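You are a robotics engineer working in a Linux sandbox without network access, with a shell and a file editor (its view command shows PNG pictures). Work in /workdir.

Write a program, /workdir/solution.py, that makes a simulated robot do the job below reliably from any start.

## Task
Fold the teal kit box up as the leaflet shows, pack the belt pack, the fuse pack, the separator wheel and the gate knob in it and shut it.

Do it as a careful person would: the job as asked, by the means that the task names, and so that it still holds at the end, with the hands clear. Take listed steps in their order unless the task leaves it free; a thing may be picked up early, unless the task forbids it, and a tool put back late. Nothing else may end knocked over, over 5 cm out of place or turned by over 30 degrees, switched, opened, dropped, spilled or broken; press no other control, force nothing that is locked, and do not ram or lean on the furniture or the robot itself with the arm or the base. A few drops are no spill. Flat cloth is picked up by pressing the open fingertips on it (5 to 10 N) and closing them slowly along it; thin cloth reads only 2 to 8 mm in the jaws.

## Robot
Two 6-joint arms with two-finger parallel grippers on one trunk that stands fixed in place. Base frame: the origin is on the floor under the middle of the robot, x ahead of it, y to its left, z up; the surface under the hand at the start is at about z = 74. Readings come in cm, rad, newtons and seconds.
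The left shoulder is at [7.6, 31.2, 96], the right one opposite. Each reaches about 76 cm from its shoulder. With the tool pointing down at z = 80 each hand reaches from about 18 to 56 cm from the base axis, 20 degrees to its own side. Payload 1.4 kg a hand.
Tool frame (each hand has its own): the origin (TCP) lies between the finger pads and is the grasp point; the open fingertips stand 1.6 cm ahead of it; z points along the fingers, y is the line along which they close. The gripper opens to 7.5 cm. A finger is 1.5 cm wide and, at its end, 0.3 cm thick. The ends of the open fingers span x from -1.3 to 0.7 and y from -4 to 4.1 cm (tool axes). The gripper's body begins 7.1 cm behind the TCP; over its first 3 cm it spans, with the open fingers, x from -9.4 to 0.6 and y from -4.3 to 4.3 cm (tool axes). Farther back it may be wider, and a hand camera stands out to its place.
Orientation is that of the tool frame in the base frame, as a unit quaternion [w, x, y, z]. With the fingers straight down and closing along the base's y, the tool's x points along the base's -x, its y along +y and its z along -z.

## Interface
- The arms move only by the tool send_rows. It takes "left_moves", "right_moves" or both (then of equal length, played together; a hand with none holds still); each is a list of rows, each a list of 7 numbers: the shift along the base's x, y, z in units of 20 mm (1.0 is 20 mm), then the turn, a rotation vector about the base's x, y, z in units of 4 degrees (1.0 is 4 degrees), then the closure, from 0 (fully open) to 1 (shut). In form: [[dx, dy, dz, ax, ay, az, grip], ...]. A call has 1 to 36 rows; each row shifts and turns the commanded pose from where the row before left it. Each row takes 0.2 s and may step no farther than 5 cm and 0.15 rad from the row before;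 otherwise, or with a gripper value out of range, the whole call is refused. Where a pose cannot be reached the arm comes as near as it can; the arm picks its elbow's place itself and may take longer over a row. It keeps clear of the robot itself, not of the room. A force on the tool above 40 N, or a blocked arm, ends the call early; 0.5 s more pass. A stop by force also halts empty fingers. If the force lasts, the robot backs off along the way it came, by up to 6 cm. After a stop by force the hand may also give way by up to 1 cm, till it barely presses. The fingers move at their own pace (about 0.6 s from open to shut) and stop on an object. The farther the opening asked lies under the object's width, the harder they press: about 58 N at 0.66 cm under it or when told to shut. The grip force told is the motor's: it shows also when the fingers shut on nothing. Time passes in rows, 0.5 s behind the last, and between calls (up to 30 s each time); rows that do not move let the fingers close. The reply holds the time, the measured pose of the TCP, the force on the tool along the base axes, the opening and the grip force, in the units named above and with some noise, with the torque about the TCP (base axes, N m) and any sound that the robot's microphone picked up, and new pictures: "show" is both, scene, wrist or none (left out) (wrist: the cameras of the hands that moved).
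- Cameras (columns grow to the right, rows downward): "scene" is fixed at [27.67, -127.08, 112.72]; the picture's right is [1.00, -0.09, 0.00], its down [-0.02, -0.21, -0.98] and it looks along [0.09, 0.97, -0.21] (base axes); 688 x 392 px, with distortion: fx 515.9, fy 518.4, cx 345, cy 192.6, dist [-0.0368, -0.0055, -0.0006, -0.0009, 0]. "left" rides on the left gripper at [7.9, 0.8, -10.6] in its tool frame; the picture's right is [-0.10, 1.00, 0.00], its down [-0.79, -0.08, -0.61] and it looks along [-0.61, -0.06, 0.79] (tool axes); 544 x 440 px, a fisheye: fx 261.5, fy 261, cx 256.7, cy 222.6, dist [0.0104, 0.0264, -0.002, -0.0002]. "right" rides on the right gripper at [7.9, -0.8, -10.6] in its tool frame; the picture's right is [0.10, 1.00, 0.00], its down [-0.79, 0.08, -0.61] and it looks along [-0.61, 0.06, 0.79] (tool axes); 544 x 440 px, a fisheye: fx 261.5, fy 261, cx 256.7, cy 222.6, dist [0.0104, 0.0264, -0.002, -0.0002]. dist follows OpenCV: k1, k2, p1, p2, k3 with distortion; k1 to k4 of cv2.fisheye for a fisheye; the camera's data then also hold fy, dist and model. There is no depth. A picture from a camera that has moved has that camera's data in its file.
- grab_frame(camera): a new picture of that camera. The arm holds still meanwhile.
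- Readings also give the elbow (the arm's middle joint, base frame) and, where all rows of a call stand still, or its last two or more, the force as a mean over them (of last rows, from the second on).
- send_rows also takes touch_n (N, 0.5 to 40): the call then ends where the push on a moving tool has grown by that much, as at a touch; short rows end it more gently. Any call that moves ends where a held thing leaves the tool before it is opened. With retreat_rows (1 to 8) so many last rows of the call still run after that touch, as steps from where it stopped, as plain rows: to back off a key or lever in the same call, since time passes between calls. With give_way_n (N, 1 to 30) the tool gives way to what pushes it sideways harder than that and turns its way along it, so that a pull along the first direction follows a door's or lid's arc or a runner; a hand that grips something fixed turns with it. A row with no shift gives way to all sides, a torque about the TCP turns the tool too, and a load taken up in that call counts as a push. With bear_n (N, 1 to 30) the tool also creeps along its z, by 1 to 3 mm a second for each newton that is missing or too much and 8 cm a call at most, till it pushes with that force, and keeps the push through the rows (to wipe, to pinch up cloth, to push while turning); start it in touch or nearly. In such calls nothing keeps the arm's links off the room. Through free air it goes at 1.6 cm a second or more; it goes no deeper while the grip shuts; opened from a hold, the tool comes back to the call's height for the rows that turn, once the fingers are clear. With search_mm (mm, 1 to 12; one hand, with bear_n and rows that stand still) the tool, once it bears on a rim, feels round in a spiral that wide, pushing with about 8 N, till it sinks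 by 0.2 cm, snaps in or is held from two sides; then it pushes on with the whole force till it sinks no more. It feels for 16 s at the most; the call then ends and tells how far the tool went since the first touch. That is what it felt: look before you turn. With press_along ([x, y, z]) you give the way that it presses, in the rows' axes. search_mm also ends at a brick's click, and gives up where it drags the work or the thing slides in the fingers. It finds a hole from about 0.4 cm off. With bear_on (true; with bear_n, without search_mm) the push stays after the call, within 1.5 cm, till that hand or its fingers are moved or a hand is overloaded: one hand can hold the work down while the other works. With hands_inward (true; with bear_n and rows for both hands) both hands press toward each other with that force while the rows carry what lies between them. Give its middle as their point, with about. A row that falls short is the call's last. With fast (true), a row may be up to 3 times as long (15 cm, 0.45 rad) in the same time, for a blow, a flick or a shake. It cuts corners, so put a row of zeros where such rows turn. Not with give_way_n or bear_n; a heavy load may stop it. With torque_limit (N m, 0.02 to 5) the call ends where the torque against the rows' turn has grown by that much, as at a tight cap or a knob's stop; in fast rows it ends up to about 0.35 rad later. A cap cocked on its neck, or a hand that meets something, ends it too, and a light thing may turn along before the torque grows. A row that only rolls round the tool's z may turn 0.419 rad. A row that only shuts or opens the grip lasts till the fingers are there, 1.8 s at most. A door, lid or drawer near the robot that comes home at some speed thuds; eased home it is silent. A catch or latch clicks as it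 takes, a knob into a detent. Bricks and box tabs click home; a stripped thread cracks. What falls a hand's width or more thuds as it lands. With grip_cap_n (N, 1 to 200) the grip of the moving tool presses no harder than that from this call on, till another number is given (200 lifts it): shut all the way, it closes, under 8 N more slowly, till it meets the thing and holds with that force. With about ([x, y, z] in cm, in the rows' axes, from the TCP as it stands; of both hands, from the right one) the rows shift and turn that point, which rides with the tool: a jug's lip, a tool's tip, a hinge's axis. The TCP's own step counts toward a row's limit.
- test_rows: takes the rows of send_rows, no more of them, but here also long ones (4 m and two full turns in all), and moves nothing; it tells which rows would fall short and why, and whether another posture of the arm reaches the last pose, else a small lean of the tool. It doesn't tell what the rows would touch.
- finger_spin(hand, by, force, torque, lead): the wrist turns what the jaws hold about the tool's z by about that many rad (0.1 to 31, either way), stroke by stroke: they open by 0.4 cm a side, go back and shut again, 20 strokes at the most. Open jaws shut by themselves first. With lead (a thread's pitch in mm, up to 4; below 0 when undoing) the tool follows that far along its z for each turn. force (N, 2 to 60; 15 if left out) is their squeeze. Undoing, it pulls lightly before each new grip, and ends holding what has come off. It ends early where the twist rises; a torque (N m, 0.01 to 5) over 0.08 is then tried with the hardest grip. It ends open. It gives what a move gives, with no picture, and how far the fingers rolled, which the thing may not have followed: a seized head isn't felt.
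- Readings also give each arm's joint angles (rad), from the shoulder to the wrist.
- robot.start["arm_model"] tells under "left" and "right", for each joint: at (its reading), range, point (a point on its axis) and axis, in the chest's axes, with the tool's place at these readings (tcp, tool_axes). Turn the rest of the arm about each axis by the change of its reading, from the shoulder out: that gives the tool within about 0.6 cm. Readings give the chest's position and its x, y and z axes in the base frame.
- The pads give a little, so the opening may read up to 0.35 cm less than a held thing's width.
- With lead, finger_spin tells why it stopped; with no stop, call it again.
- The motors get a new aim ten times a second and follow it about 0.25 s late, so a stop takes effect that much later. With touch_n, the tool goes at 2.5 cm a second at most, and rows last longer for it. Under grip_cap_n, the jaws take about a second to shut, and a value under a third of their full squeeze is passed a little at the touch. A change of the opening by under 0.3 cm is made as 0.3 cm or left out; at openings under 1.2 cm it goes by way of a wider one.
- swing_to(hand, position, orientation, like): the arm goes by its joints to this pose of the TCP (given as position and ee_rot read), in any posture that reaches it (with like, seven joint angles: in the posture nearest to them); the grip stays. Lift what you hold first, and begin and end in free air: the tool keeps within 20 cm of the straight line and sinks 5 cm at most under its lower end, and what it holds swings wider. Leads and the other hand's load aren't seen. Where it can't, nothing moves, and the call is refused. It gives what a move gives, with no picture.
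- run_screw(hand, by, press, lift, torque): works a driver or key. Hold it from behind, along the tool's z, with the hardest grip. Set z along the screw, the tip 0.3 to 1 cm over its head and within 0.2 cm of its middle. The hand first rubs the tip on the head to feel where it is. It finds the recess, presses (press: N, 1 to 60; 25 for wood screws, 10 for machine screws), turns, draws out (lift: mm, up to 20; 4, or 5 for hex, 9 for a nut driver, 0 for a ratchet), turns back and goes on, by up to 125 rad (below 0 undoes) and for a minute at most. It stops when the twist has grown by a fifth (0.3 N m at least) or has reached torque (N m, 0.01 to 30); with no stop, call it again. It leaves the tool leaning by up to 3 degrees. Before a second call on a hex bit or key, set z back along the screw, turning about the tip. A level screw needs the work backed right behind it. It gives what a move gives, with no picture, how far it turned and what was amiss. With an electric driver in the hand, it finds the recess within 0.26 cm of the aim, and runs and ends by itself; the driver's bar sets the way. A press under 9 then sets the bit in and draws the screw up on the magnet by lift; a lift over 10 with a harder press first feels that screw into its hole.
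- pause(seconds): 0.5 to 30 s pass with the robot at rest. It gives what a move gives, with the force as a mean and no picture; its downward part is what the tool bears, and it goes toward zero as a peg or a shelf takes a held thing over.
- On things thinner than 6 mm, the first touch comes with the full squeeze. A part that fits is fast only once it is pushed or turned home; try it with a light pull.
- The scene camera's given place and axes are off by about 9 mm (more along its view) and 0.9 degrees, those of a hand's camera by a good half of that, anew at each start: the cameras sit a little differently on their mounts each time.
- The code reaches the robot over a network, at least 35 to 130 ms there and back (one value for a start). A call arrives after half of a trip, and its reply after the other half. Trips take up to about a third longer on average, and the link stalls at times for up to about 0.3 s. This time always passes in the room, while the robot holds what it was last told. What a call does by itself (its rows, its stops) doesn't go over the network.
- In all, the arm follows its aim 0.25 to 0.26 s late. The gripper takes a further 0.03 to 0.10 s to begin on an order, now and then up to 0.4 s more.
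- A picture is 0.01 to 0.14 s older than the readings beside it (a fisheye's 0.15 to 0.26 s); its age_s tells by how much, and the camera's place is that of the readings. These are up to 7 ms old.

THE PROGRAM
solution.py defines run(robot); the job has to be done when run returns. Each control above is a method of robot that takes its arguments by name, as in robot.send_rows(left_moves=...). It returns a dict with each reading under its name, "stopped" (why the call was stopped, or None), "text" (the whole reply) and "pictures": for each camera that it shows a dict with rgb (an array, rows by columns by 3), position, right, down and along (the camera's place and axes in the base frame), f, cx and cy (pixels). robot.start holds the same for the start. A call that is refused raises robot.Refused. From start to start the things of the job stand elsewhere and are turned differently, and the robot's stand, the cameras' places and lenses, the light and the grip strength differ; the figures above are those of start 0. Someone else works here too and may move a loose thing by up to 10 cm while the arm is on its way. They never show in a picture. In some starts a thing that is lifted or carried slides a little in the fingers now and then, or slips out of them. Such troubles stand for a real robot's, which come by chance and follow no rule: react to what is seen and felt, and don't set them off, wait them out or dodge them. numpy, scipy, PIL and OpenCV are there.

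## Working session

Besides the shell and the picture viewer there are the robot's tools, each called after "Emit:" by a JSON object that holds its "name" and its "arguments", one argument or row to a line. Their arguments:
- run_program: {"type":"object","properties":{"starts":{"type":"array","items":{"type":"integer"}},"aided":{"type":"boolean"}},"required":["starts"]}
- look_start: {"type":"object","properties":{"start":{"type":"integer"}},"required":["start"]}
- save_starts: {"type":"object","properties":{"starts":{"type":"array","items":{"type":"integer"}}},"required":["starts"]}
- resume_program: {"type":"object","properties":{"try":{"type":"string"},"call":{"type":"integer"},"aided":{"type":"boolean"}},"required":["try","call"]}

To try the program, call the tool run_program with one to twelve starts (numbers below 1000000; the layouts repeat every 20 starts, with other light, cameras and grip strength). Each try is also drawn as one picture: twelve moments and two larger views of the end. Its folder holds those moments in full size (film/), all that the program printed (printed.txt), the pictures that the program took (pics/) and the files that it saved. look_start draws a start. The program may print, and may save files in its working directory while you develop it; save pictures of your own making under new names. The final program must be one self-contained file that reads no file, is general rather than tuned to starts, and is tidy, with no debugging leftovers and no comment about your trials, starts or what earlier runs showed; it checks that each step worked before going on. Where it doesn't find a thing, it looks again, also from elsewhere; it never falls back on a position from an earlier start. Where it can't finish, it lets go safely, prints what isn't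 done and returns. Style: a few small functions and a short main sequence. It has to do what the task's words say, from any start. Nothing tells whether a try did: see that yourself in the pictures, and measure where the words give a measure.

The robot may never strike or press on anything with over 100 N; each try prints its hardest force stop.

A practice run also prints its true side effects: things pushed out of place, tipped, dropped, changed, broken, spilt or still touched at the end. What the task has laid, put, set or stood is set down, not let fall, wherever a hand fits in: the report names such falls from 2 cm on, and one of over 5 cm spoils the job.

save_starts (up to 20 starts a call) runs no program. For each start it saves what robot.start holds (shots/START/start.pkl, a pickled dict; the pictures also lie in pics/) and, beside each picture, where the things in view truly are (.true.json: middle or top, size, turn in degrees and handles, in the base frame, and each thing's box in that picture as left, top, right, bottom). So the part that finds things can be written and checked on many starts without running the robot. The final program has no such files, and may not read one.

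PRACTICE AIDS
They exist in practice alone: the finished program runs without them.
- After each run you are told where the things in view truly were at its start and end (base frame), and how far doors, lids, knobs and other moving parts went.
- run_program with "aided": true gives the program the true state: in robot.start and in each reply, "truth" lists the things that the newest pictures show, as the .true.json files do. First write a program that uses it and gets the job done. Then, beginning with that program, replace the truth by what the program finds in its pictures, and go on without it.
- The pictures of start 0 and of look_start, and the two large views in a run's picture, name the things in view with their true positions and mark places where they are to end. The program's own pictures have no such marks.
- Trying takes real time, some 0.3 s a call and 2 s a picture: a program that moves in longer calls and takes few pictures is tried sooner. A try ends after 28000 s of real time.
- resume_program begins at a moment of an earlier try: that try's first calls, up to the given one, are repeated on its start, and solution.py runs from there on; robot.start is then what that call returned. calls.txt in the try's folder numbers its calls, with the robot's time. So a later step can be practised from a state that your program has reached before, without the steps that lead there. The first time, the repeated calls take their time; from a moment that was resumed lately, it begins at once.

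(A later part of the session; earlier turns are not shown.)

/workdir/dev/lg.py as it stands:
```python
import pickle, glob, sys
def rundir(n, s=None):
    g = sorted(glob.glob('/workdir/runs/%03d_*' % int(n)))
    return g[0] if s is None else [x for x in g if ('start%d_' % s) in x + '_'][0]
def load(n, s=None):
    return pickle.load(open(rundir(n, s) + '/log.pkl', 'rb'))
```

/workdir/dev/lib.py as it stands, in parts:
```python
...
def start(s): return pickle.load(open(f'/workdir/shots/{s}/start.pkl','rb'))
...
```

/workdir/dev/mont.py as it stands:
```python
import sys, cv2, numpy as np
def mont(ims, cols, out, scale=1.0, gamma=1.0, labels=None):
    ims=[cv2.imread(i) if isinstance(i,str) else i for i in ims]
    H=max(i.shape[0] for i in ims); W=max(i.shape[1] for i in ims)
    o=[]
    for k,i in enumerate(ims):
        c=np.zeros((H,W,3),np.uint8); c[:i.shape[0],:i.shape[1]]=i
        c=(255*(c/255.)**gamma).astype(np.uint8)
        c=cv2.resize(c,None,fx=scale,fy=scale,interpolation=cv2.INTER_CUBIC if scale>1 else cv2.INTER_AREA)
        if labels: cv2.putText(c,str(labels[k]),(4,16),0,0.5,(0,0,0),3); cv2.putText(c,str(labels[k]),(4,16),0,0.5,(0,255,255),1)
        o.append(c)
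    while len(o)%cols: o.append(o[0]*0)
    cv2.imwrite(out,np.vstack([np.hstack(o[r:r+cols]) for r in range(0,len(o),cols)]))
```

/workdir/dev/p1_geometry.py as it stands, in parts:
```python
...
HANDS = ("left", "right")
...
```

```bash
cd /workdir/dev; cat > t19.py <<'EOF'
from lib import *
import json
crops={k:[] for k in ('belt pack','fuse pack','separator wheel','gate knob')}
for s in range(20):
    S=start(s)
    for h in HANDS:
        for t in json.load(open(f'/workdir/shots/{s}/pics/000_{h}.true.json'))['things']:
            if t['name'] in crops and 'box' in t:
                l,tp,r,b=t['box']; cx,cy=(l+r)//2,(tp+b)//2
                if r-l<22 or not(30<cx<514 and 30<cy<410): continue
                crops[t['name']].append(S['pictures'][h]['rgb'][cy-30:cy+30,cx-30:cx+30,::-1])
rows=[]
for k,c in crops.items():
    c=(c+[np.zeros((60,60,3),np.uint8)]*14)[:14]; rows.append(np.hstack(c))
cv2.imwrite('/tmp/a.png',cv2.resize(np.vstack(rows),None,fx=2,fy=2,interpolation=cv2.INTER_CUBIC))
for k,c in crops.items():
    out=[]
    for im in c[:14]:
        im=im[...,::-1].astype(float); wood=np.median(np.r_[im[0],im[-1],im[:,0],im[:,-1]],0)
        out.append(np.median(im[24:36,24:36].reshape(-1,3),0)/wood)
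    print(k,len(c)); print(np.array(out).T)
EOF
python3 t19.py
```

```text
belt pack 31
[[1.13 0.27 1.17 1.3  1.22 1.24 1.16 1.09 1.24 1.21 1.22 1.16 1.01 1.24]
 [0.99 0.33 0.92 1.13 0.95 0.93 0.89 0.87 1.05 1.09 0.96 0.87 0.76 1.  ]
 [0.92 0.43 0.67 0.97 0.75 0.67 0.67 0.68 0.88 1.06 0.68 0.6  0.64 0.72]]
fuse pack 25
[[0.64 0.39 0.55 0.42 0.37 0.47 0.46 0.49 0.7  0.5  0.42 0.66 0.36 0.37]
 [0.97 0.65 0.77 0.62 0.58 0.71 0.66 0.73 1.01 0.85 0.64 0.89 0.6  0.58]
 [1.8  1.42 1.43 1.3  1.09 1.4  1.15 1.43 1.82 1.76 1.28 1.54 1.34 1.16]]
separator wheel 17
[[0.9  0.87 0.81 0.98 0.84 0.86 1.81 0.83 0.9  1.03 0.82 0.84 0.84 0.86]
 [0.6  0.62 0.49 0.64 0.55 0.76 0.57 0.49 0.57 0.51 0.54 0.6  0.59 0.52]
 [0.73 0.79 0.51 0.74 0.65 1.03 0.67 0.56 0.64 0.53 0.7  0.78 0.77 0.63]]
gate knob 15
[[0.3  0.15 0.47 0.21 0.14 0.17 0.26 0.14 0.14 0.38 0.15 0.19 0.14 0.15]
 [0.33 0.18 0.53 0.24 0.16 0.19 0.3  0.16 0.17 0.45 0.17 0.21 0.16 0.17]
 [0.4  0.26 0.67 0.3  0.21 0.23 0.38 0.23 0.24 0.54 0.23 0.27 0.23 0.26]]
```

View /tmp/a.png

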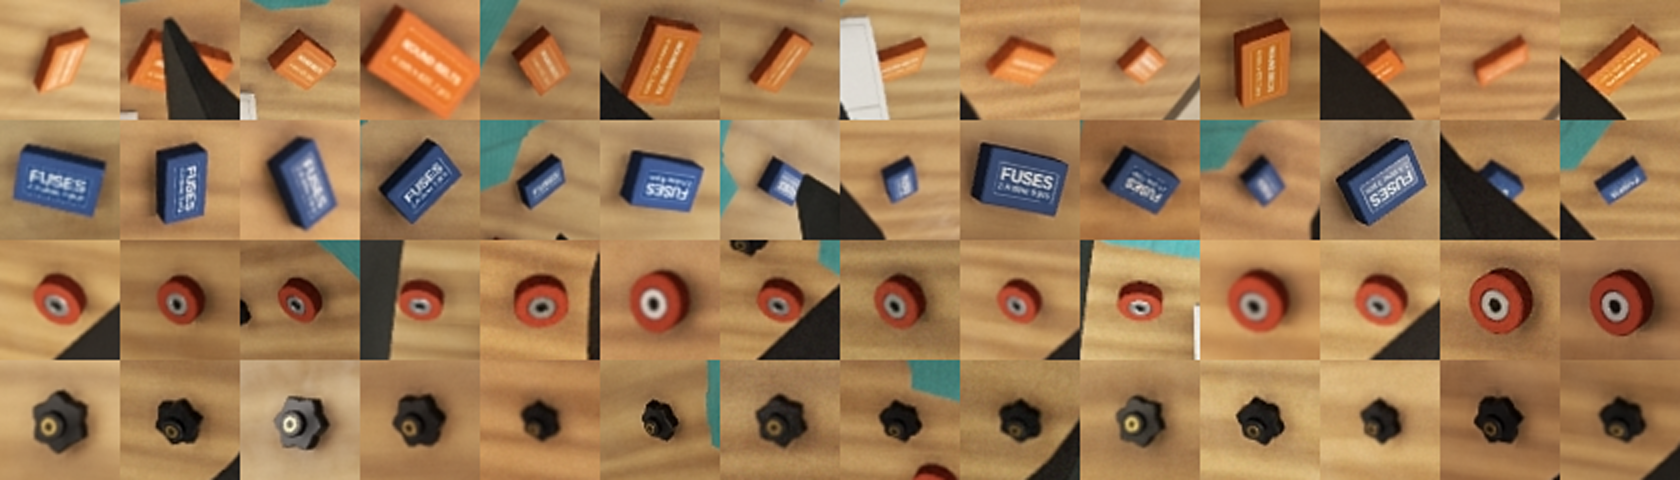

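```bash
cd /workdir/dev; ls; wc -l p*.py dbg.py; cat p1_geometry.py
```

```text
base.py
calib.pkl
cam.py
dbg.py
dry.py
e1.py
e10.py
e11.py
e12.py
e13.py
e14.py
e15.py
e16.py
e17.py
e18.py
e19.py
e2.py
e20.py
e21.py
e22.py
e23.py
e24.py
e25.py
e26.py
e27.py
e28.py
e29.py
e3.py
e30.py
e31.py
e32.py
e33.py
e34.py
e35.py
e36.py
e37.py
e38.py
e4.py
e5.py
e6.py
e7.py
e8.py
e9.py
errmodel.py
film.py
flatfit.py
lg.py
lib.py
median.npy
mk.py
mont.py
old_p2.txt
opt.py
outline.py
p1_geometry.py
p2_belief.py
p3_rig.py
p4_fold.py
pr.sh
probe.pkl
show.py
t1.py
t10.py
t11.py
t12.py
t13.py
t14.py
t15.py
t16.py
t17.py
t18.py
t19.py
t2.py
t3.py
t4.py
t5.py
t6.py
t7.py
t8.py
t9.py
tips.py
tips2.py
  239 p1_geometry.py
  212 p2_belief.py
  142 p3_rig.py
  137 p4_fold.py
   99 dbg.py
  829 total
import re

import cv2
import numpy as np
from scipy.ndimage import map_coordinates
from scipy.spatial.transform import Rotation

HANDS = ("left", "right")
TABLE = 74.0  # height of the bench; lengths are in cm and angles in degrees throughout
CARD = 0.15  # half the card's thickness


class Failed(Exception):
    """A step that could not be done."""


# ---------------------------------------------------------------- poses (4 x 4 matrices)

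X, Y, Z = np.eye(3)


def turn(axis, deg, at=(0, 0, 0)):
    """Rotation about the unit vector `axis` through the point `at`."""
    k = np.array([[0, -axis[2], axis[1]], [axis[2], 0, -axis[0]], [-axis[1], axis[0], 0]])
    a = np.radians(deg)
    t = np.eye(4)
    t[:3, :3] += np.sin(a) * k + (1 - np.cos(a)) * k @ k
    t[:3, 3] = at - t[:3, :3] @ at
    return t


def shift(*v):
    t = np.eye(4)
    t[:3, 3] = np.hstack(v)
    return t


def twist(v):
    """Pose from a shift and a rotation vector."""
    angle = np.linalg.norm(v[3:])
    return shift(v[:3]) @ turn(v[3:] / max(angle, 1e-12), angle)


def frame(position, axes):
    t = shift(position)
    t[:3, :3] = Rotation.from_matrix(np.array(axes, float).T).as_matrix()
    return t


def apply(t, points):
    return np.asarray(points, float) @ t[:3, :3].T + t[:3, 3]


def between(a, b):
    """Shift and rotation vector that lead from pose a to pose b."""
    return np.r_[b[:3, 3] - a[:3, 3], Rotation.from_matrix(b[:3, :3] @ a[:3, :3].T).as_rotvec(degrees=True)]


def moved(a, step):
    b = twist(np.r_[0, 0, 0, step[3:]]) @ a
    b[:3, 3] = a[:3, 3] + step[:3]
    return b


inv = np.linalg.inv


def unit(v):
    return v / np.maximum(np.linalg.norm(v, axis=-1, keepdims=True), 1e-9)


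# ---------------------------------------------------------------- the arms

JOINTS = [0, 1, 3, 4, 5, 6]
# What the readings may be off by: joint zeros, sag per N m, the arm's foot, the camera's mount.
ARM_ERRORS = np.r_[1, 2, 2, 3, 2, 2, 0.1, 0.15, 0.6, 1, 0.8, 0.5, 0.4, 0.4, 0.8, 0.1, 0.55, 0.55, 0.55, 0.6, 0.6, 0.6]
JOINT_SPRINGS = np.array([5, 5, 5, 0.175, 0.175, 0.175])  # N m for each degree that a joint is off its aim
LINK_MASSES = np.array([1.47, 0.98, 0.47, 0.4, 0.6])


class Arm:
    def __init__(self, start, hand):
        model, chest = start["arm_model"][hand], np.array(start["chest position"])
        self.zero = np.degrees(model["at"])[JOINTS]
        self.limits = np.degrees(model["range"])[JOINTS]
        self.points = np.array(model["point"])[JOINTS] + chest
        self.axes = unit(np.array(model["axis"])[JOINTS])
        self.tool = frame(model["tcp"] + chest, model["tool_axes"])

    def chain(self, q):
        """Tool pose, joint places and joint axes as the robot reads them at the joint angles q."""
        t, points, axes = np.eye(4), [], []
        for axis, point, change in zip(self.axes, self.points, q - self.zero):
            points.append(apply(t, point))
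            axes.append(t[:3, :3] @ axis)
            t = t @ turn(axis, change, point)
        return t @ self.tool, np.array(points), np.array(axes)

    def error(self, q, errors):
        """The transform from the tool's read pose to its true one."""
        tool, points, axes = self.chain(q)
        weights = np.vstack([(points[1:5] + points[2:]) / 2, apply(tool, (-3.5, 0, -9))])
        torque = [0.098 * LINK_MASSES[j:] @ np.cross(weights[j:] - points[j + 1], -Z) @ axes[j + 1] for j in range(4)]
        true = self.chain(q + errors[:6] + np.r_[0, errors[6:10] * torque, 0])[0]
        foot = shift(self.points[0])
        return foot @ twist(errors[10:16]) @ inv(foot) @ true @ inv(tool)

    def lead(self, q, force):
        """The transform by which the aim has to lead the tool for it to push with this force."""
        tool, points, axes = self.chain(q)
        torque = np.cross(axes, apply(tool, (0, 0, 1.5)) - points) @ force / 100
        return self.chain(q + torque / JOINT_SPRINGS)[0] @ inv(tool)

    def solve(self, pose, q):
        """Joint angles near q for a read pose, and how far they miss it."""
        for _ in range(30):
            tool, points, axes = self.chain(q)
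            miss = between(tool, pose) * [1, 1, 1, 0.3, 0.3, 0.3]
            if np.linalg.norm(miss) < 0.02:
                break
            jacobian = np.vstack([np.radians(np.cross(axes, tool[:3, 3] - points).T), 0.3 * axes.T])
            step = np.linalg.solve(jacobian.T @ jacobian + 2e-4 * np.eye(6), jacobian.T @ miss)
            q = np.clip(q + step * min(1, 30 / np.abs(step).max()), *self.limits.T)
        return q, np.linalg.norm(miss)


# ---------------------------------------------------------------- the box
# Box frame: origin in the middle of the floor, x toward the far side wall, y toward the lid.

def both_halves(half):
    return half + [(-x, y) for x, y in half[::-1]]


def box_panels():
    """Each panel's parent, a point on its crease, the crease's axis and its outline in the flat blank."""
    panels = {
        "floor": (None, None, None, both_halves([(9.65, -8.17), (9.65, 8.17)])),
        "front": ("floor", (0, -8.17, 0), -X, both_halves([(9.65, -13.66), (9.65, -8.17)])),
        "rim": ("front", (0, -13.66, 0), -X, both_halves([(9.4, -14.34), (9.4, -13.66)])),
        "inner": ("rim", (0, -14.34, 0), -X, both_halves([(9.1, -19.6), (9.4, -14.34)])),
        "back": ("floor", (0, 8.17, 0), X, both_halves([(9.6, 8.17), (9.6, 13.66)])),
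        "lid": ("back", (0, 13.66, 0), X, both_halves([(9.24, 13.66), (9.24, 28.96)])),
        "flap": ("lid", (0, 28.96, 0), X, both_halves([(8.7, 28.96), (7.5, 33.55)])),
    }
    side = [(9.65, -7.8), (15.15, -7.8), (15.15, 7.8), (9.65, 7.8)]
    ear = [(9.95, 7.8), (14.96, 7.8), (14.96, 11.78), (14, 13.75), (9.95, 13.75)]
    wing = [(9.24, 14.2), (10.6, 14.8), (11.9, 16), (12.96, 17.6), (13.86, 19.5), (13.86, 26.4), (9.24, 28.25)]
    for name, s in (("near", -1), ("far", 1)):
        panels[name + " side"] = ("floor", (9.65 * s, 0, 0), -s * Y, [(s * x, y) for x, y in side][::s])
        panels[name + " wing"] = ("lid", (9.24 * s, 0, 0), -s * Y, [(s * x, y) for x, y in wing][::s])
        for end, e in (("front", -1), ("back", 1)):
            outline = [(s * x, e * y) for x, y in ear][::s * e]
            panels[f"{name} {end} ear"] = (name + " side", (0, 7.8 * e, 0), e * X, outline)
    return panels


PANELS = box_panels()
CREASES = list(PANELS)[1:]


def panel_poses(angles):
    """For each panel, the transform from the flat blank to the box frame."""
    poses = {"floor": np.eye(4)}
    for name in CREASES:
        parent, at, axis, _ = PANELS[name]
        poses[name] = poses[parent] @ turn(axis, angles.get(name, 0), at)
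    return poses


def edge_samples():
    """Points along all panel edges, with outward normals, panel numbers and whether the edge is a cut one."""
    rows = []
    for number, (_, _, _, outline) in enumerate(PANELS.values()):
        for a, b in zip(np.array(outline), np.roll(outline, -1, 0)):
            length, along = np.linalg.norm(b - a), unit(b - a)
            for t in np.arange(0.35, length - 0.25, 0.5):
                p, normal = a + t * along, np.array([along[1], -along[0]])
                joined = any(cv2.pointPolygonTest(np.float32(o[3]), tuple(p + 0.03 * normal), False) > 0
                             for o in PANELS.values())
                rows.append([*p, 0, *normal, 0, number, not joined])
    rows = np.array(rows)
    return rows[:, :3], rows[:, 3:6], rows[:, 6].astype(int), rows[:, 7] > 0


EDGE_POINTS, EDGE_NORMALS, EDGE_PANEL, EDGE_CUT = edge_samples()


def first_hit(poses, eye, points):
    """Where the rays from eye through points first meet the card, in units of the way to the points."""
    nearest = np.full(len(points), np.inf)
    for name, pose in poses.items():
        back = inv(pose)
        e, p = apply(back, eye), apply(back, points)
        t = e[2] / (e[2] - p[:, 2] + 1e-12)
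        hit = (e + t[:, None] * (p - e))[:, :2]
        corners = np.array(PANELS[name][3])
        normals = (np.roll(corners, -1, 0) - corners)[:, ::-1] * [1, -1]
        inside = (hit @ normals.T < (corners * normals).sum(1)).all(1) & (t > 0)
        nearest[inside] = np.minimum(nearest, t)[inside]
    return nearest


# ---------------------------------------------------------------- pictures

def project(picture, points):
    """Pixels of points given in the camera's frame."""
    k = picture["dist"]
    r = np.hypot(points[..., 0], points[..., 1]) + 1e-9
    a = np.arctan2(r, points[..., 2])
    if picture["model"] == "fisheye":
        radius = a * np.polyval([k[3], k[2], k[1], k[0], 1], np.minimum(a, 1.6) ** 2)
    else:
        a = np.tan(np.minimum(a, 1.0))
        radius = a * np.polyval([k[4], k[1], k[0], 1], a ** 2)
    return points[..., :2] * (radius / r)[..., None] * [picture["f"], picture["fy"]] + [picture["cx"], picture["cy"]]


def sample(image, pixels):
    return map_coordinates(image, [pixels[..., 1], pixels[..., 0]], order=1)


def tealness(rgb):
    rgb = cv2.GaussianBlur(rgb.astype(np.float32), (0, 0), 0.6)
    return (rgb[..., 1] - rgb[..., 0]) / (rgb.sum(-1) + 30)


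def fingertip_pixels(images):
    """The two open fingertips, from several pictures of one hand camera: only the fingers stay dark in all."""
    value = cv2.GaussianBlur(np.max([image.max(-1) for image in images], 0).astype(np.float32), (0, 0), 0.6)
    level = (np.percentile(value[240:330, 100:420], 15) + np.percentile(value[120:200, 120:400], 10)) / 2
    dark = cv2.resize(value, None, fx=4, fy=4, interpolation=cv2.INTER_CUBIC) < level
    labels = cv2.connectedComponents(dark[:1200].astype(np.uint8))[1]
    tips = []
    for left in (440, 1160):
        strip = labels[:, left:left + 480]
        rows, columns = np.nonzero(strip == np.bincount(strip[1040:1160].ravel(), minlength=2)[1:].argmax() + 1)
        top = rows < rows.min() + 12
        tips.append([columns[top].mean() + left, rows[top].mean()])
    return (np.array(tips) - 1.5) / 4
```

```bash
cd /workdir/dev; cat p2_belief.py; cat p3_rig.py
```

```text
# ---------------------------------------------------------------- what is known of arms and box

ARM_PART = {hand: slice(22 * i, 22 * i + 22) for i, hand in enumerate(HANDS)}
BOX_PART, CREASE_PART, PLAY_PART = slice(44, 47), slice(47, 47 + len(CREASES)), slice(-6, None)
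PLAY = np.r_[0.08, 0.08, 0.08, 0.2, 0.2, 0.2]  # what a single picture's pose is off by, beyond the arm's errors
WIDE_SEARCH = (40, 30, 20, 14, 9, 6, 4, 3)
SEEN_TIPS = np.array([[0.55, -3.85, 1.35], [0.55, 3.85, 1.35]])  # in the tool frame


class View:
    """A hand camera's picture with the arm's readings."""

    def __init__(self, hand, picture, readings):
        self.hand, self.picture = hand, picture
        self.q = read_joints(readings, hand)
        self.tool = read_pose(readings, hand)
        self.camera = frame(picture["position"], [picture[axis] for axis in ("right", "down", "along")])
        self.rgb = cv2.GaussianBlur(picture["rgb"].astype(np.float32), (0, 0), 0.6)
        self.chroma, self.value = self.rgb[..., 1] - self.rgb[..., 0], self.rgb.max(-1)
        self.white = np.percentile(self.value[::4, ::4], 90)


def read_joints(readings, hand):
    return np.degrees(readings[hand + "_joint angles"])[JOINTS]


def read_pose(readings, hand):
    return frame(readings[hand + "_position"], Rotation.from_quat(np.roll(readings[hand + "_ee_rot"], -1)).as_matrix().T)


class Belief:
    """A Kalman filter over both arms' errors, the box's place and its crease angles, fed with edges in pictures."""

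    def __init__(self, start):
        self.arms = {hand: Arm(start, hand) for hand in HANDS}
        spread = np.r_[ARM_ERRORS, ARM_ERRORS, 3, 3, 5, np.full(len(CREASES), 0.1), PLAY]
        self.x, self.cov = np.zeros(len(spread)), np.diag(spread ** 2)

    def box(self, x=None):
        bx, by, yaw = (self.x if x is None else x)[BOX_PART]
        return shift(bx, by, TABLE + CARD) @ turn(Z, yaw)

    def angles(self, x=None):
        return dict(zip(CREASES, (self.x if x is None else x)[CREASE_PART]))

    def error(self, hand, q, x=None):
        return self.arms[hand].error(q, (self.x if x is None else x)[ARM_PART[hand]])

    def camera(self, view, x=None):
        x = self.x if x is None else x
        return self.error(view.hand, view.q, x) @ view.camera @ twist(x[ARM_PART[view.hand]][16:]) @ twist(x[PLAY_PART])

    def loosen(self, cm, deg):
        """The box may have moved by about so much."""
        self.cov[BOX_PART, BOX_PART] += np.diag([cm, cm, deg]) ** 2

    def expect(self, crease, angle, spread):
        self.reset(CREASE_PART.start + CREASES.index(crease), angle, spread)

    def reset(self, i, mean, spread):
        self.x[i], self.cov[i], self.cov[:, i] = mean, 0, 0
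        self.cov[i, i] = spread ** 2

    def jacobian(self, function, x, indices):
        value = function(x)
        jacobian = np.zeros(value.shape + x.shape)
        for i in indices:
            nudged = x.copy()
            nudged[i] += 1e-3
            jacobian[..., i] = (function(nudged) - value) * 1e3
        return value, jacobian

    def solve(self, x, jacobian, residual, weight):
        """One Gauss-Newton step from x: the new mean and covariance."""
        prior = inv(self.cov)
        cov = inv(prior + jacobian.T @ (jacobian * weight[:, None]))
        return x + cov @ (jacobian.T @ (weight * residual) + prior @ (self.x - x)), cov

    def see_fingertips(self, views):
        """Fixes where the camera sits on its hand."""
        view, part = views[0], ARM_PART[views[0].hand]
        tips = fingertip_pixels([v.picture["rgb"] for v in views]).ravel()
        mount = np.mean([inv(v.tool) @ v.camera for v in views], 0)
        x = self.x
        for _ in range(3):
            pixels, jacobian = self.jacobian(
                lambda s: project(view.picture, apply(inv(mount @ twist(s[part][16:])), SEEN_TIPS)).ravel(),
                x, range(part.start + 16, part.stop))
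            x, cov = self.solve(x, jacobian, tips - pixels, np.full(4, 0.4 ** -2))
        self.x, self.cov = x, cov

    def outline(self, view, x):
        """Where the camera should see teal end: places in the blank, panel numbers, pixels and outward directions."""
        poses = panel_poses(self.angles(x))
        stack = np.array(list(poses.values()))[EDGE_PANEL]
        to_camera = inv(self.camera(view, x)) @ self.box(x)
        eye = inv(to_camera)[:3, 3]
        points = np.einsum("nij,nj->ni", stack[:, :3, :3], EDGE_POINTS) + stack[:, :3, 3]
        normals, faces = np.einsum("nij,nj->ni", stack[:, :3, :3], EDGE_NORMALS), stack[:, :3, 2]
        sight = unit(eye - points)
        outward = np.cross(np.cross(faces, normals), sight)
        outward = unit(outward * np.sign((outward * normals).sum(1))[:, None])
        face = CARD * np.sign((np.where(EDGE_CUT[:, None], sight, outward) * faces).sum(1))[:, None]
        inner, close, outer = (np.isfinite(first_hit(poses, eye, points + d * outward)) for d in (-0.4, 0.15, 0.4))
        shown = EDGE_CUT & (first_hit(poses, eye, points + 0.05 * normals) > 0.998)
        band = 2 * CARD * (sight * normals).sum(1) / np.linalg.norm(eye - points, axis=1) * view.picture["f"]
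        bare = shown & (band > 1.4) & (points[:, 2] > 1)  # the brown cut face shows, wide enough to be told from teal
        own = np.flatnonzero(~close & ~outer & (shown & inner | ~EDGE_CUT) | bare & inner)
        seen = np.r_[own, np.flatnonzero(bare & close & outer)]
        sign = np.where(np.arange(len(seen)) < len(own), 1, -1)[:, None]
        points = points[seen] + sign * (face * faces)[seen]
        pixels = project(view.picture, apply(to_camera, points))
        normals = unit(project(view.picture, apply(to_camera, points + 0.05 * sign * outward[seen])) - pixels)
        return np.c_[EDGE_POINTS[seen] + sign * face[seen] * Z, np.ones(len(seen))], EDGE_PANEL[seen], pixels, normals

    def fit(self, view, widths, ignored=()):
        """Fits the box's outline to a picture, searching so many pixels far in turn. Changes nothing."""
        for i, spread in enumerate(PLAY):
            self.reset(i - 6, 0, spread)
        x, everything = self.x.copy(), np.arange(len(self.x))
        for width in widths:
            flat, panel, pixels, normals = self.outline(view, x)
            offset, found, due = find_edges(view, pixels, normals, width)
            counted = ~np.isin(panel, [list(PANELS).index(name) for name in ignored])
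            found, due = found & counted, due & counted
            flat, panel, normals = flat[found], panel[found], normals[found]
            targets = (pixels[found] * normals).sum(1) + offset[found]

            def places(s):
                return inv(self.camera(view, s)) @ self.box(s) @ np.array(list(panel_poses(self.angles(s)).values()))

            poses, changes = self.jacobian(places, x, np.r_[everything[ARM_PART[view.hand]], everything[44:]])

            def across(p):
                return (project(view.picture, np.einsum("nij,nj->ni", p[panel, :3], flat)) * normals).sum(1)

            now = across(poses)
            jacobian = np.array([(across(poses + 1e-3 * changes[..., i]) - now) * 1e3 for i in everything]).T
            start, scale = x, max(0.7, width / 5)
            for _ in range(4):
                residual = targets - now - jacobian @ (x - start)
                x, cov = self.solve(x, jacobian, residual, 0.5 / (scale ** 2 + residual ** 2))
        return x, cov, int((np.abs(residual) < 1.2).sum()), int(due.sum())

    def see(self, view, widths=(20, 14, 9, 6, 4, 3)):
        x, cov, matched, expected = self.fit(view, widths)
        if matched > 25:
            self.x, self.cov = x, cov
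        return matched, expected

    def agreement(self, view, x):
        """How many points of the outline a picture bears out, less half of those it should and does not."""
        offset, found, due = find_edges(view, *self.outline(view, x)[2:], 4)
        near = found * np.exp(-(offset / 2) ** 2)
        return near.sum() - 0.5 * (due * (1 - near)).sum()

    def scan(self, view, x, crease, angles):
        """Tries angles for a crease in the state x, and keeps the one that fits a picture best."""
        i, scores = CREASE_PART.start + CREASES.index(crease), []
        for x[i] in angles:
            scores.append(self.agreement(view, x))
        x[i] = angles[np.argmax(scores)]
        return np.array(scores)


def find_edges(view, pixels, normals, width):
    """Along each normal: the offset at which teal ends, whether it was found and whether it was due."""
    steps = np.arange(-width - 3, width + 3.1, 0.5)
    line = pixels[:, None] + normals[:, None] * steps[:, None]
    along = normals[:, None, ::-1] * [1.5, -1.5]
    chroma, value = (sum(sample(image, line + k * along) for k in (-1, 0, 1)) / 3 for image in (view.chroma, view.value))
    teal, lit = chroma / (value + 15), value > 0.36 * view.white
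    drop = (chroma[:, 4:-8] - chroma[:, 8:-4]) / view.white
    steps, rows = steps[6:-6], np.arange(len(line))
    score = drop * ((teal[:, :-12] > 0.18) & (np.minimum(teal[:, 8:-4], teal[:, 12:]) < 0.14) & lit[:, 9:-3])
    best = (score * np.exp(-(steps / width) ** 2)).argmax(1).clip(1, len(steps) - 2)
    a, b, c = (drop[rows, best + i] for i in (-1, 0, 1))
    offset = steps[best] + 0.5 * np.clip(0.5 * (a - c) / np.minimum(a - 2 * b + c, -1e-6), -1, 1)
    return offset, score[rows, best] > 0.05, (lit | (teal > 0.2)).mean(1) > 0.8


def blank_guesses(belief, view):
    """The places at which the flat blank, either way round, best covers the teal that a view shows on the bench."""
    gx, gy = np.meshgrid(np.arange(0, 90.0), np.arange(-60, 60.0), indexing="ij")
    grid = np.stack([gx, gy, np.full_like(gx, TABLE)], -1)
    teal = sample(view.chroma / (view.value + 15), project(view.picture, apply(inv(belief.camera(view)), grid)))
    evidence = np.float32(teal > 0.12) - np.float32(teal < -0.12)
    guesses = []
    for yaw in range(-90, 270, 3):
        stencil = np.zeros((73, 73), np.float32)
        for *_, outline in PANELS.values():
            corners = apply(turn(Z, yaw), np.c_[outline, np.zeros(len(outline))])[:, 1::-1] + 36
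            cv2.fillPoly(stencil, [np.int32(corners.round())], 1)
        score = cv2.filter2D(evidence, -1, stencil, borderType=cv2.BORDER_CONSTANT)
        guesses.append((score.max(), gx.flat[score.argmax()], gy.flat[score.argmax()], yaw))
    return [max(guesses[:60])[1:], max(guesses[60:])[1:]]


def find_blank(belief, view):
    """Finds the flat blank in a view, knowing nothing of its place. Tells whether it did."""
    fits = []
    for guess in blank_guesses(belief, view):
        for i, mean, spread in zip(range(BOX_PART.start, BOX_PART.stop), guess, (10, 10, 15)):
            belief.reset(i, mean, spread)
        fits.append(belief.fit(view, WIDE_SEARCH))
    x, cov, matched, expected = max(fits, key=lambda f: f[2])
    if matched > max(120, 0.75 * expected):
        belief.x, belief.cov = x, cov
        return True
    return False


# ---------------------------------------------------------------- moving and looking

TIP = np.array([0.3, 0, 1.6])  # the end of the shut fingers, in the tool frame
OPEN, SHUT = 0.0, 1.0


def hand_at(tip, yaw=0, lean=(0, 0)):
    """Tool pose with the fingers' end at `tip`. At yaw 0 the camera is toward -x; the wrist leans toward `lean`."""
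    tilt = twist(np.r_[0, 0, 0, -lean[1], lean[0], 0])
    return shift(tip) @ tilt @ turn(Z, yaw) @ turn(Y, 180) @ shift(-TIP)


def finger_at(tip, yaw, lean, side, gap=7.5):
    """As hand_at, for the end of one open finger: the one on this side (+1 or -1) along the tool's y."""
    return hand_at(tip, yaw, lean) @ shift(0, -side * (gap / 2 + 0.15), 0)


class Rig:
    """The robot, moved in true coordinates."""

    def __init__(self, robot):
        self.robot, self.now = robot, robot.start
        self.belief = Belief(robot.start)
        self.aim = {hand: read_pose(self.now, hand) for hand in HANDS}
        self.goal = dict(self.aim)
        self.push = {hand: np.zeros(3) for hand in HANDS}
        self.grip = {hand: float(np.clip(1 - self.now[hand + "_grip_width"] / 7.5, 0, 1)) for hand in HANDS}

    @property
    def box(self):
        return self.belief.box()

    def pose(self, hand):
        """Where the tool truly is."""
        return self.belief.error(hand, read_joints(self.now, hand)) @ read_pose(self.now, hand)

    def tip(self, hand, side=0):
        """Where the fingers' end is, or that of the finger on one side, in the box frame."""
        return apply(inv(self.box) @ self.pose(hand), TIP + side * (self.now[hand + "_grip_width"] / 2 + 0.15) * Y)

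    def aims(self, hand, poses, pushes):
        """What to tell the arm for the tool to be at these true poses and to push with these forces."""
        arm, q, aims = self.belief.arms[hand], read_joints(self.now, hand), []
        for pose, push in zip(poses, pushes):
            for _ in range(2):
                q, miss = arm.solve(inv(self.belief.error(hand, q)) @ pose, q)
            if miss > 0.1 or q[2] < 32:
                raise Failed(f"a place is out of the {hand} arm's reach")
            aims.append(arm.lead(q, push) @ inv(self.belief.error(hand, q)) @ pose)
        return aims

    def move(self, paths, speed=10, grip=None, push=None, carrying=False, **options):
        """Takes hands through lists of true poses in step, at `speed` cm/s. Tells whether they got through.

        `grip` and `push` give a hand's closure and force: one for all of its poses, or one for each.
        """
        ends = {hand: [pose @ shift(TIP) for pose in [self.goal[hand], *path]] for hand, path in paths.items()}
        steps = {hand: np.array([between(a, b) for a, b in zip(way, way[1:])]) for hand, way in ends.items()}
        pushes = {hand: np.vstack([self.push[hand], np.broadcast_to((push or {}).get(hand, 0), (len(path), 3))])
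                  for hand, path in paths.items()}
        cm, deg = 0.2 * speed, min(0.6 * speed + 2, 7)
        counts = np.max([np.linalg.norm(steps[hand][:, :3], axis=1) / cm + np.linalg.norm(np.diff(pushes[hand], axis=0), axis=1) / 2.5
                         for hand in paths] + [np.linalg.norm(step[:, 3:], axis=1) / deg for step in steps.values()], 0)
        legs = [(leg, (i + 1) / n) for leg, n in enumerate(np.ceil(counts + 1e-6).astype(int)) for i in range(n)]
        rows = {}
        for hand, path in paths.items():
            poses = [moved(ends[hand][leg], t * steps[hand][leg]) @ shift(-TIP) for leg, t in legs]
            forces = [(1 - t) * pushes[hand][leg] + t * pushes[hand][leg + 1] for leg, t in legs]
            grips = np.broadcast_to((grip or {}).get(hand, self.grip[hand]), len(path))
            rows[hand] = list(zip(self.aims(hand, poses, forces), poses, forces, [grips[leg] for leg, _ in legs]))
        first = 0
        while first < len(legs):
            if self.send({hand: rows[hand][first:first + 36] for hand in rows}, **options):
                first += 36
            elif "held thing left" in self.now["text"] and not carrying:  # card slid along the jaws
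                first += int(re.search(r"row (\d+)", self.now["text"])[1])
            else:
                return False
        return True

    def send(self, rows, **options):
        moves = {hand + "_moves": [[*(between(a[0], b[0]) / [2, 2, 2, 4, 4, 4]).tolist(), float(b[3])]
                                   for a, b in zip([[self.aim[hand]]] + way, way)] for hand, way in rows.items()}
        self.now = self.robot.send_rows(**moves, **options)
        through = not self.now["stopped"] and "row " not in self.now["text"]
        for hand in HANDS:
            if hand in rows:
                here = read_pose(self.now, hand), self.pose(hand), np.zeros(3), rows[hand][-1][3]
                self.aim[hand], self.goal[hand], self.push[hand], self.grip[hand] = rows[hand][-1] if through else here
            elif not through:  # a stop also takes the other arm's aim back to where it is
                text, step = self.now["text"], between(read_pose(self.now, hand), self.aim[hand]) / [2, 2, 2, 4, 4, 4]
                self.now = self.robot.send_rows(**{hand + "_moves": [[*(step / 6).tolist(), float(self.grip[hand])]] * 6})
                self.now["text"] = text
        return through

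    def go(self, hand, *poses, grip=None, push=(0, 0, 0), **options):
        """Takes one hand through poses, with forces, in the box frame."""
        return self.move({hand: [self.box @ pose for pose in poses]}, grip=None if grip is None else {hand: grip},
                         push={hand: np.array(push) @ self.box[:3, :3].T}, **options)

    def view(self, hand):
        return View(hand, self.robot.grab_frame(camera=hand)["pictures"][hand], self.now)

    def look(self, hand, widths=(30, 20, 14, 9, 6, 4, 3)):
        return self.belief.see(self.view(hand), widths)

    def press(self, hand, pose, force):
        """Presses down at a pose that just touches, with at least so many newtons."""
        push = 0.4 * force
        for _ in range(4):
            self.go(hand, shift(0, 0, -0.2) @ pose, push=-push * Z, speed=4)
            lacking = force - self.now[hand + "_force"][2]
            if lacking < 1:
                break
            push += min(0.7 * lacking + 1, 6)

    def settle(self):
        self.now = self.robot.pause(seconds=0.5)


def survey(rig):
    """Finds the blank, and calibrates both arms on it."""
    belief, views = rig.belief, {hand: [] for hand in HANDS}
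    stations = [((36, 22, 94), -20, (0, 0)), ((40, 14, 90), -80, (0, 15)), ((42, 12, 88), 10, (-15, 20)),
                ((34, 14, 88), -45, (10, 20))]
    for (x, y, z), yaw, (ahead, out) in stations:
        rig.move({hand: [hand_at((x, s * y - 3, z), s * yaw, (ahead, s * out))] for hand, s in zip(HANDS, (1, -1))},
                 speed=15)
        rig.settle()
        for hand in HANDS:
            views[hand].append(rig.view(hand))
    for hand in HANDS:
        belief.see_fingertips(views[hand])
    every = views["right"] + views["left"]
    first = next((view for view in every if find_blank(belief, view)), None)
    if first is None:
        raise Failed("the flat box was not found")
    for view in every:
        if view is not first:
            belief.see(view, WIDE_SEARCH)
```

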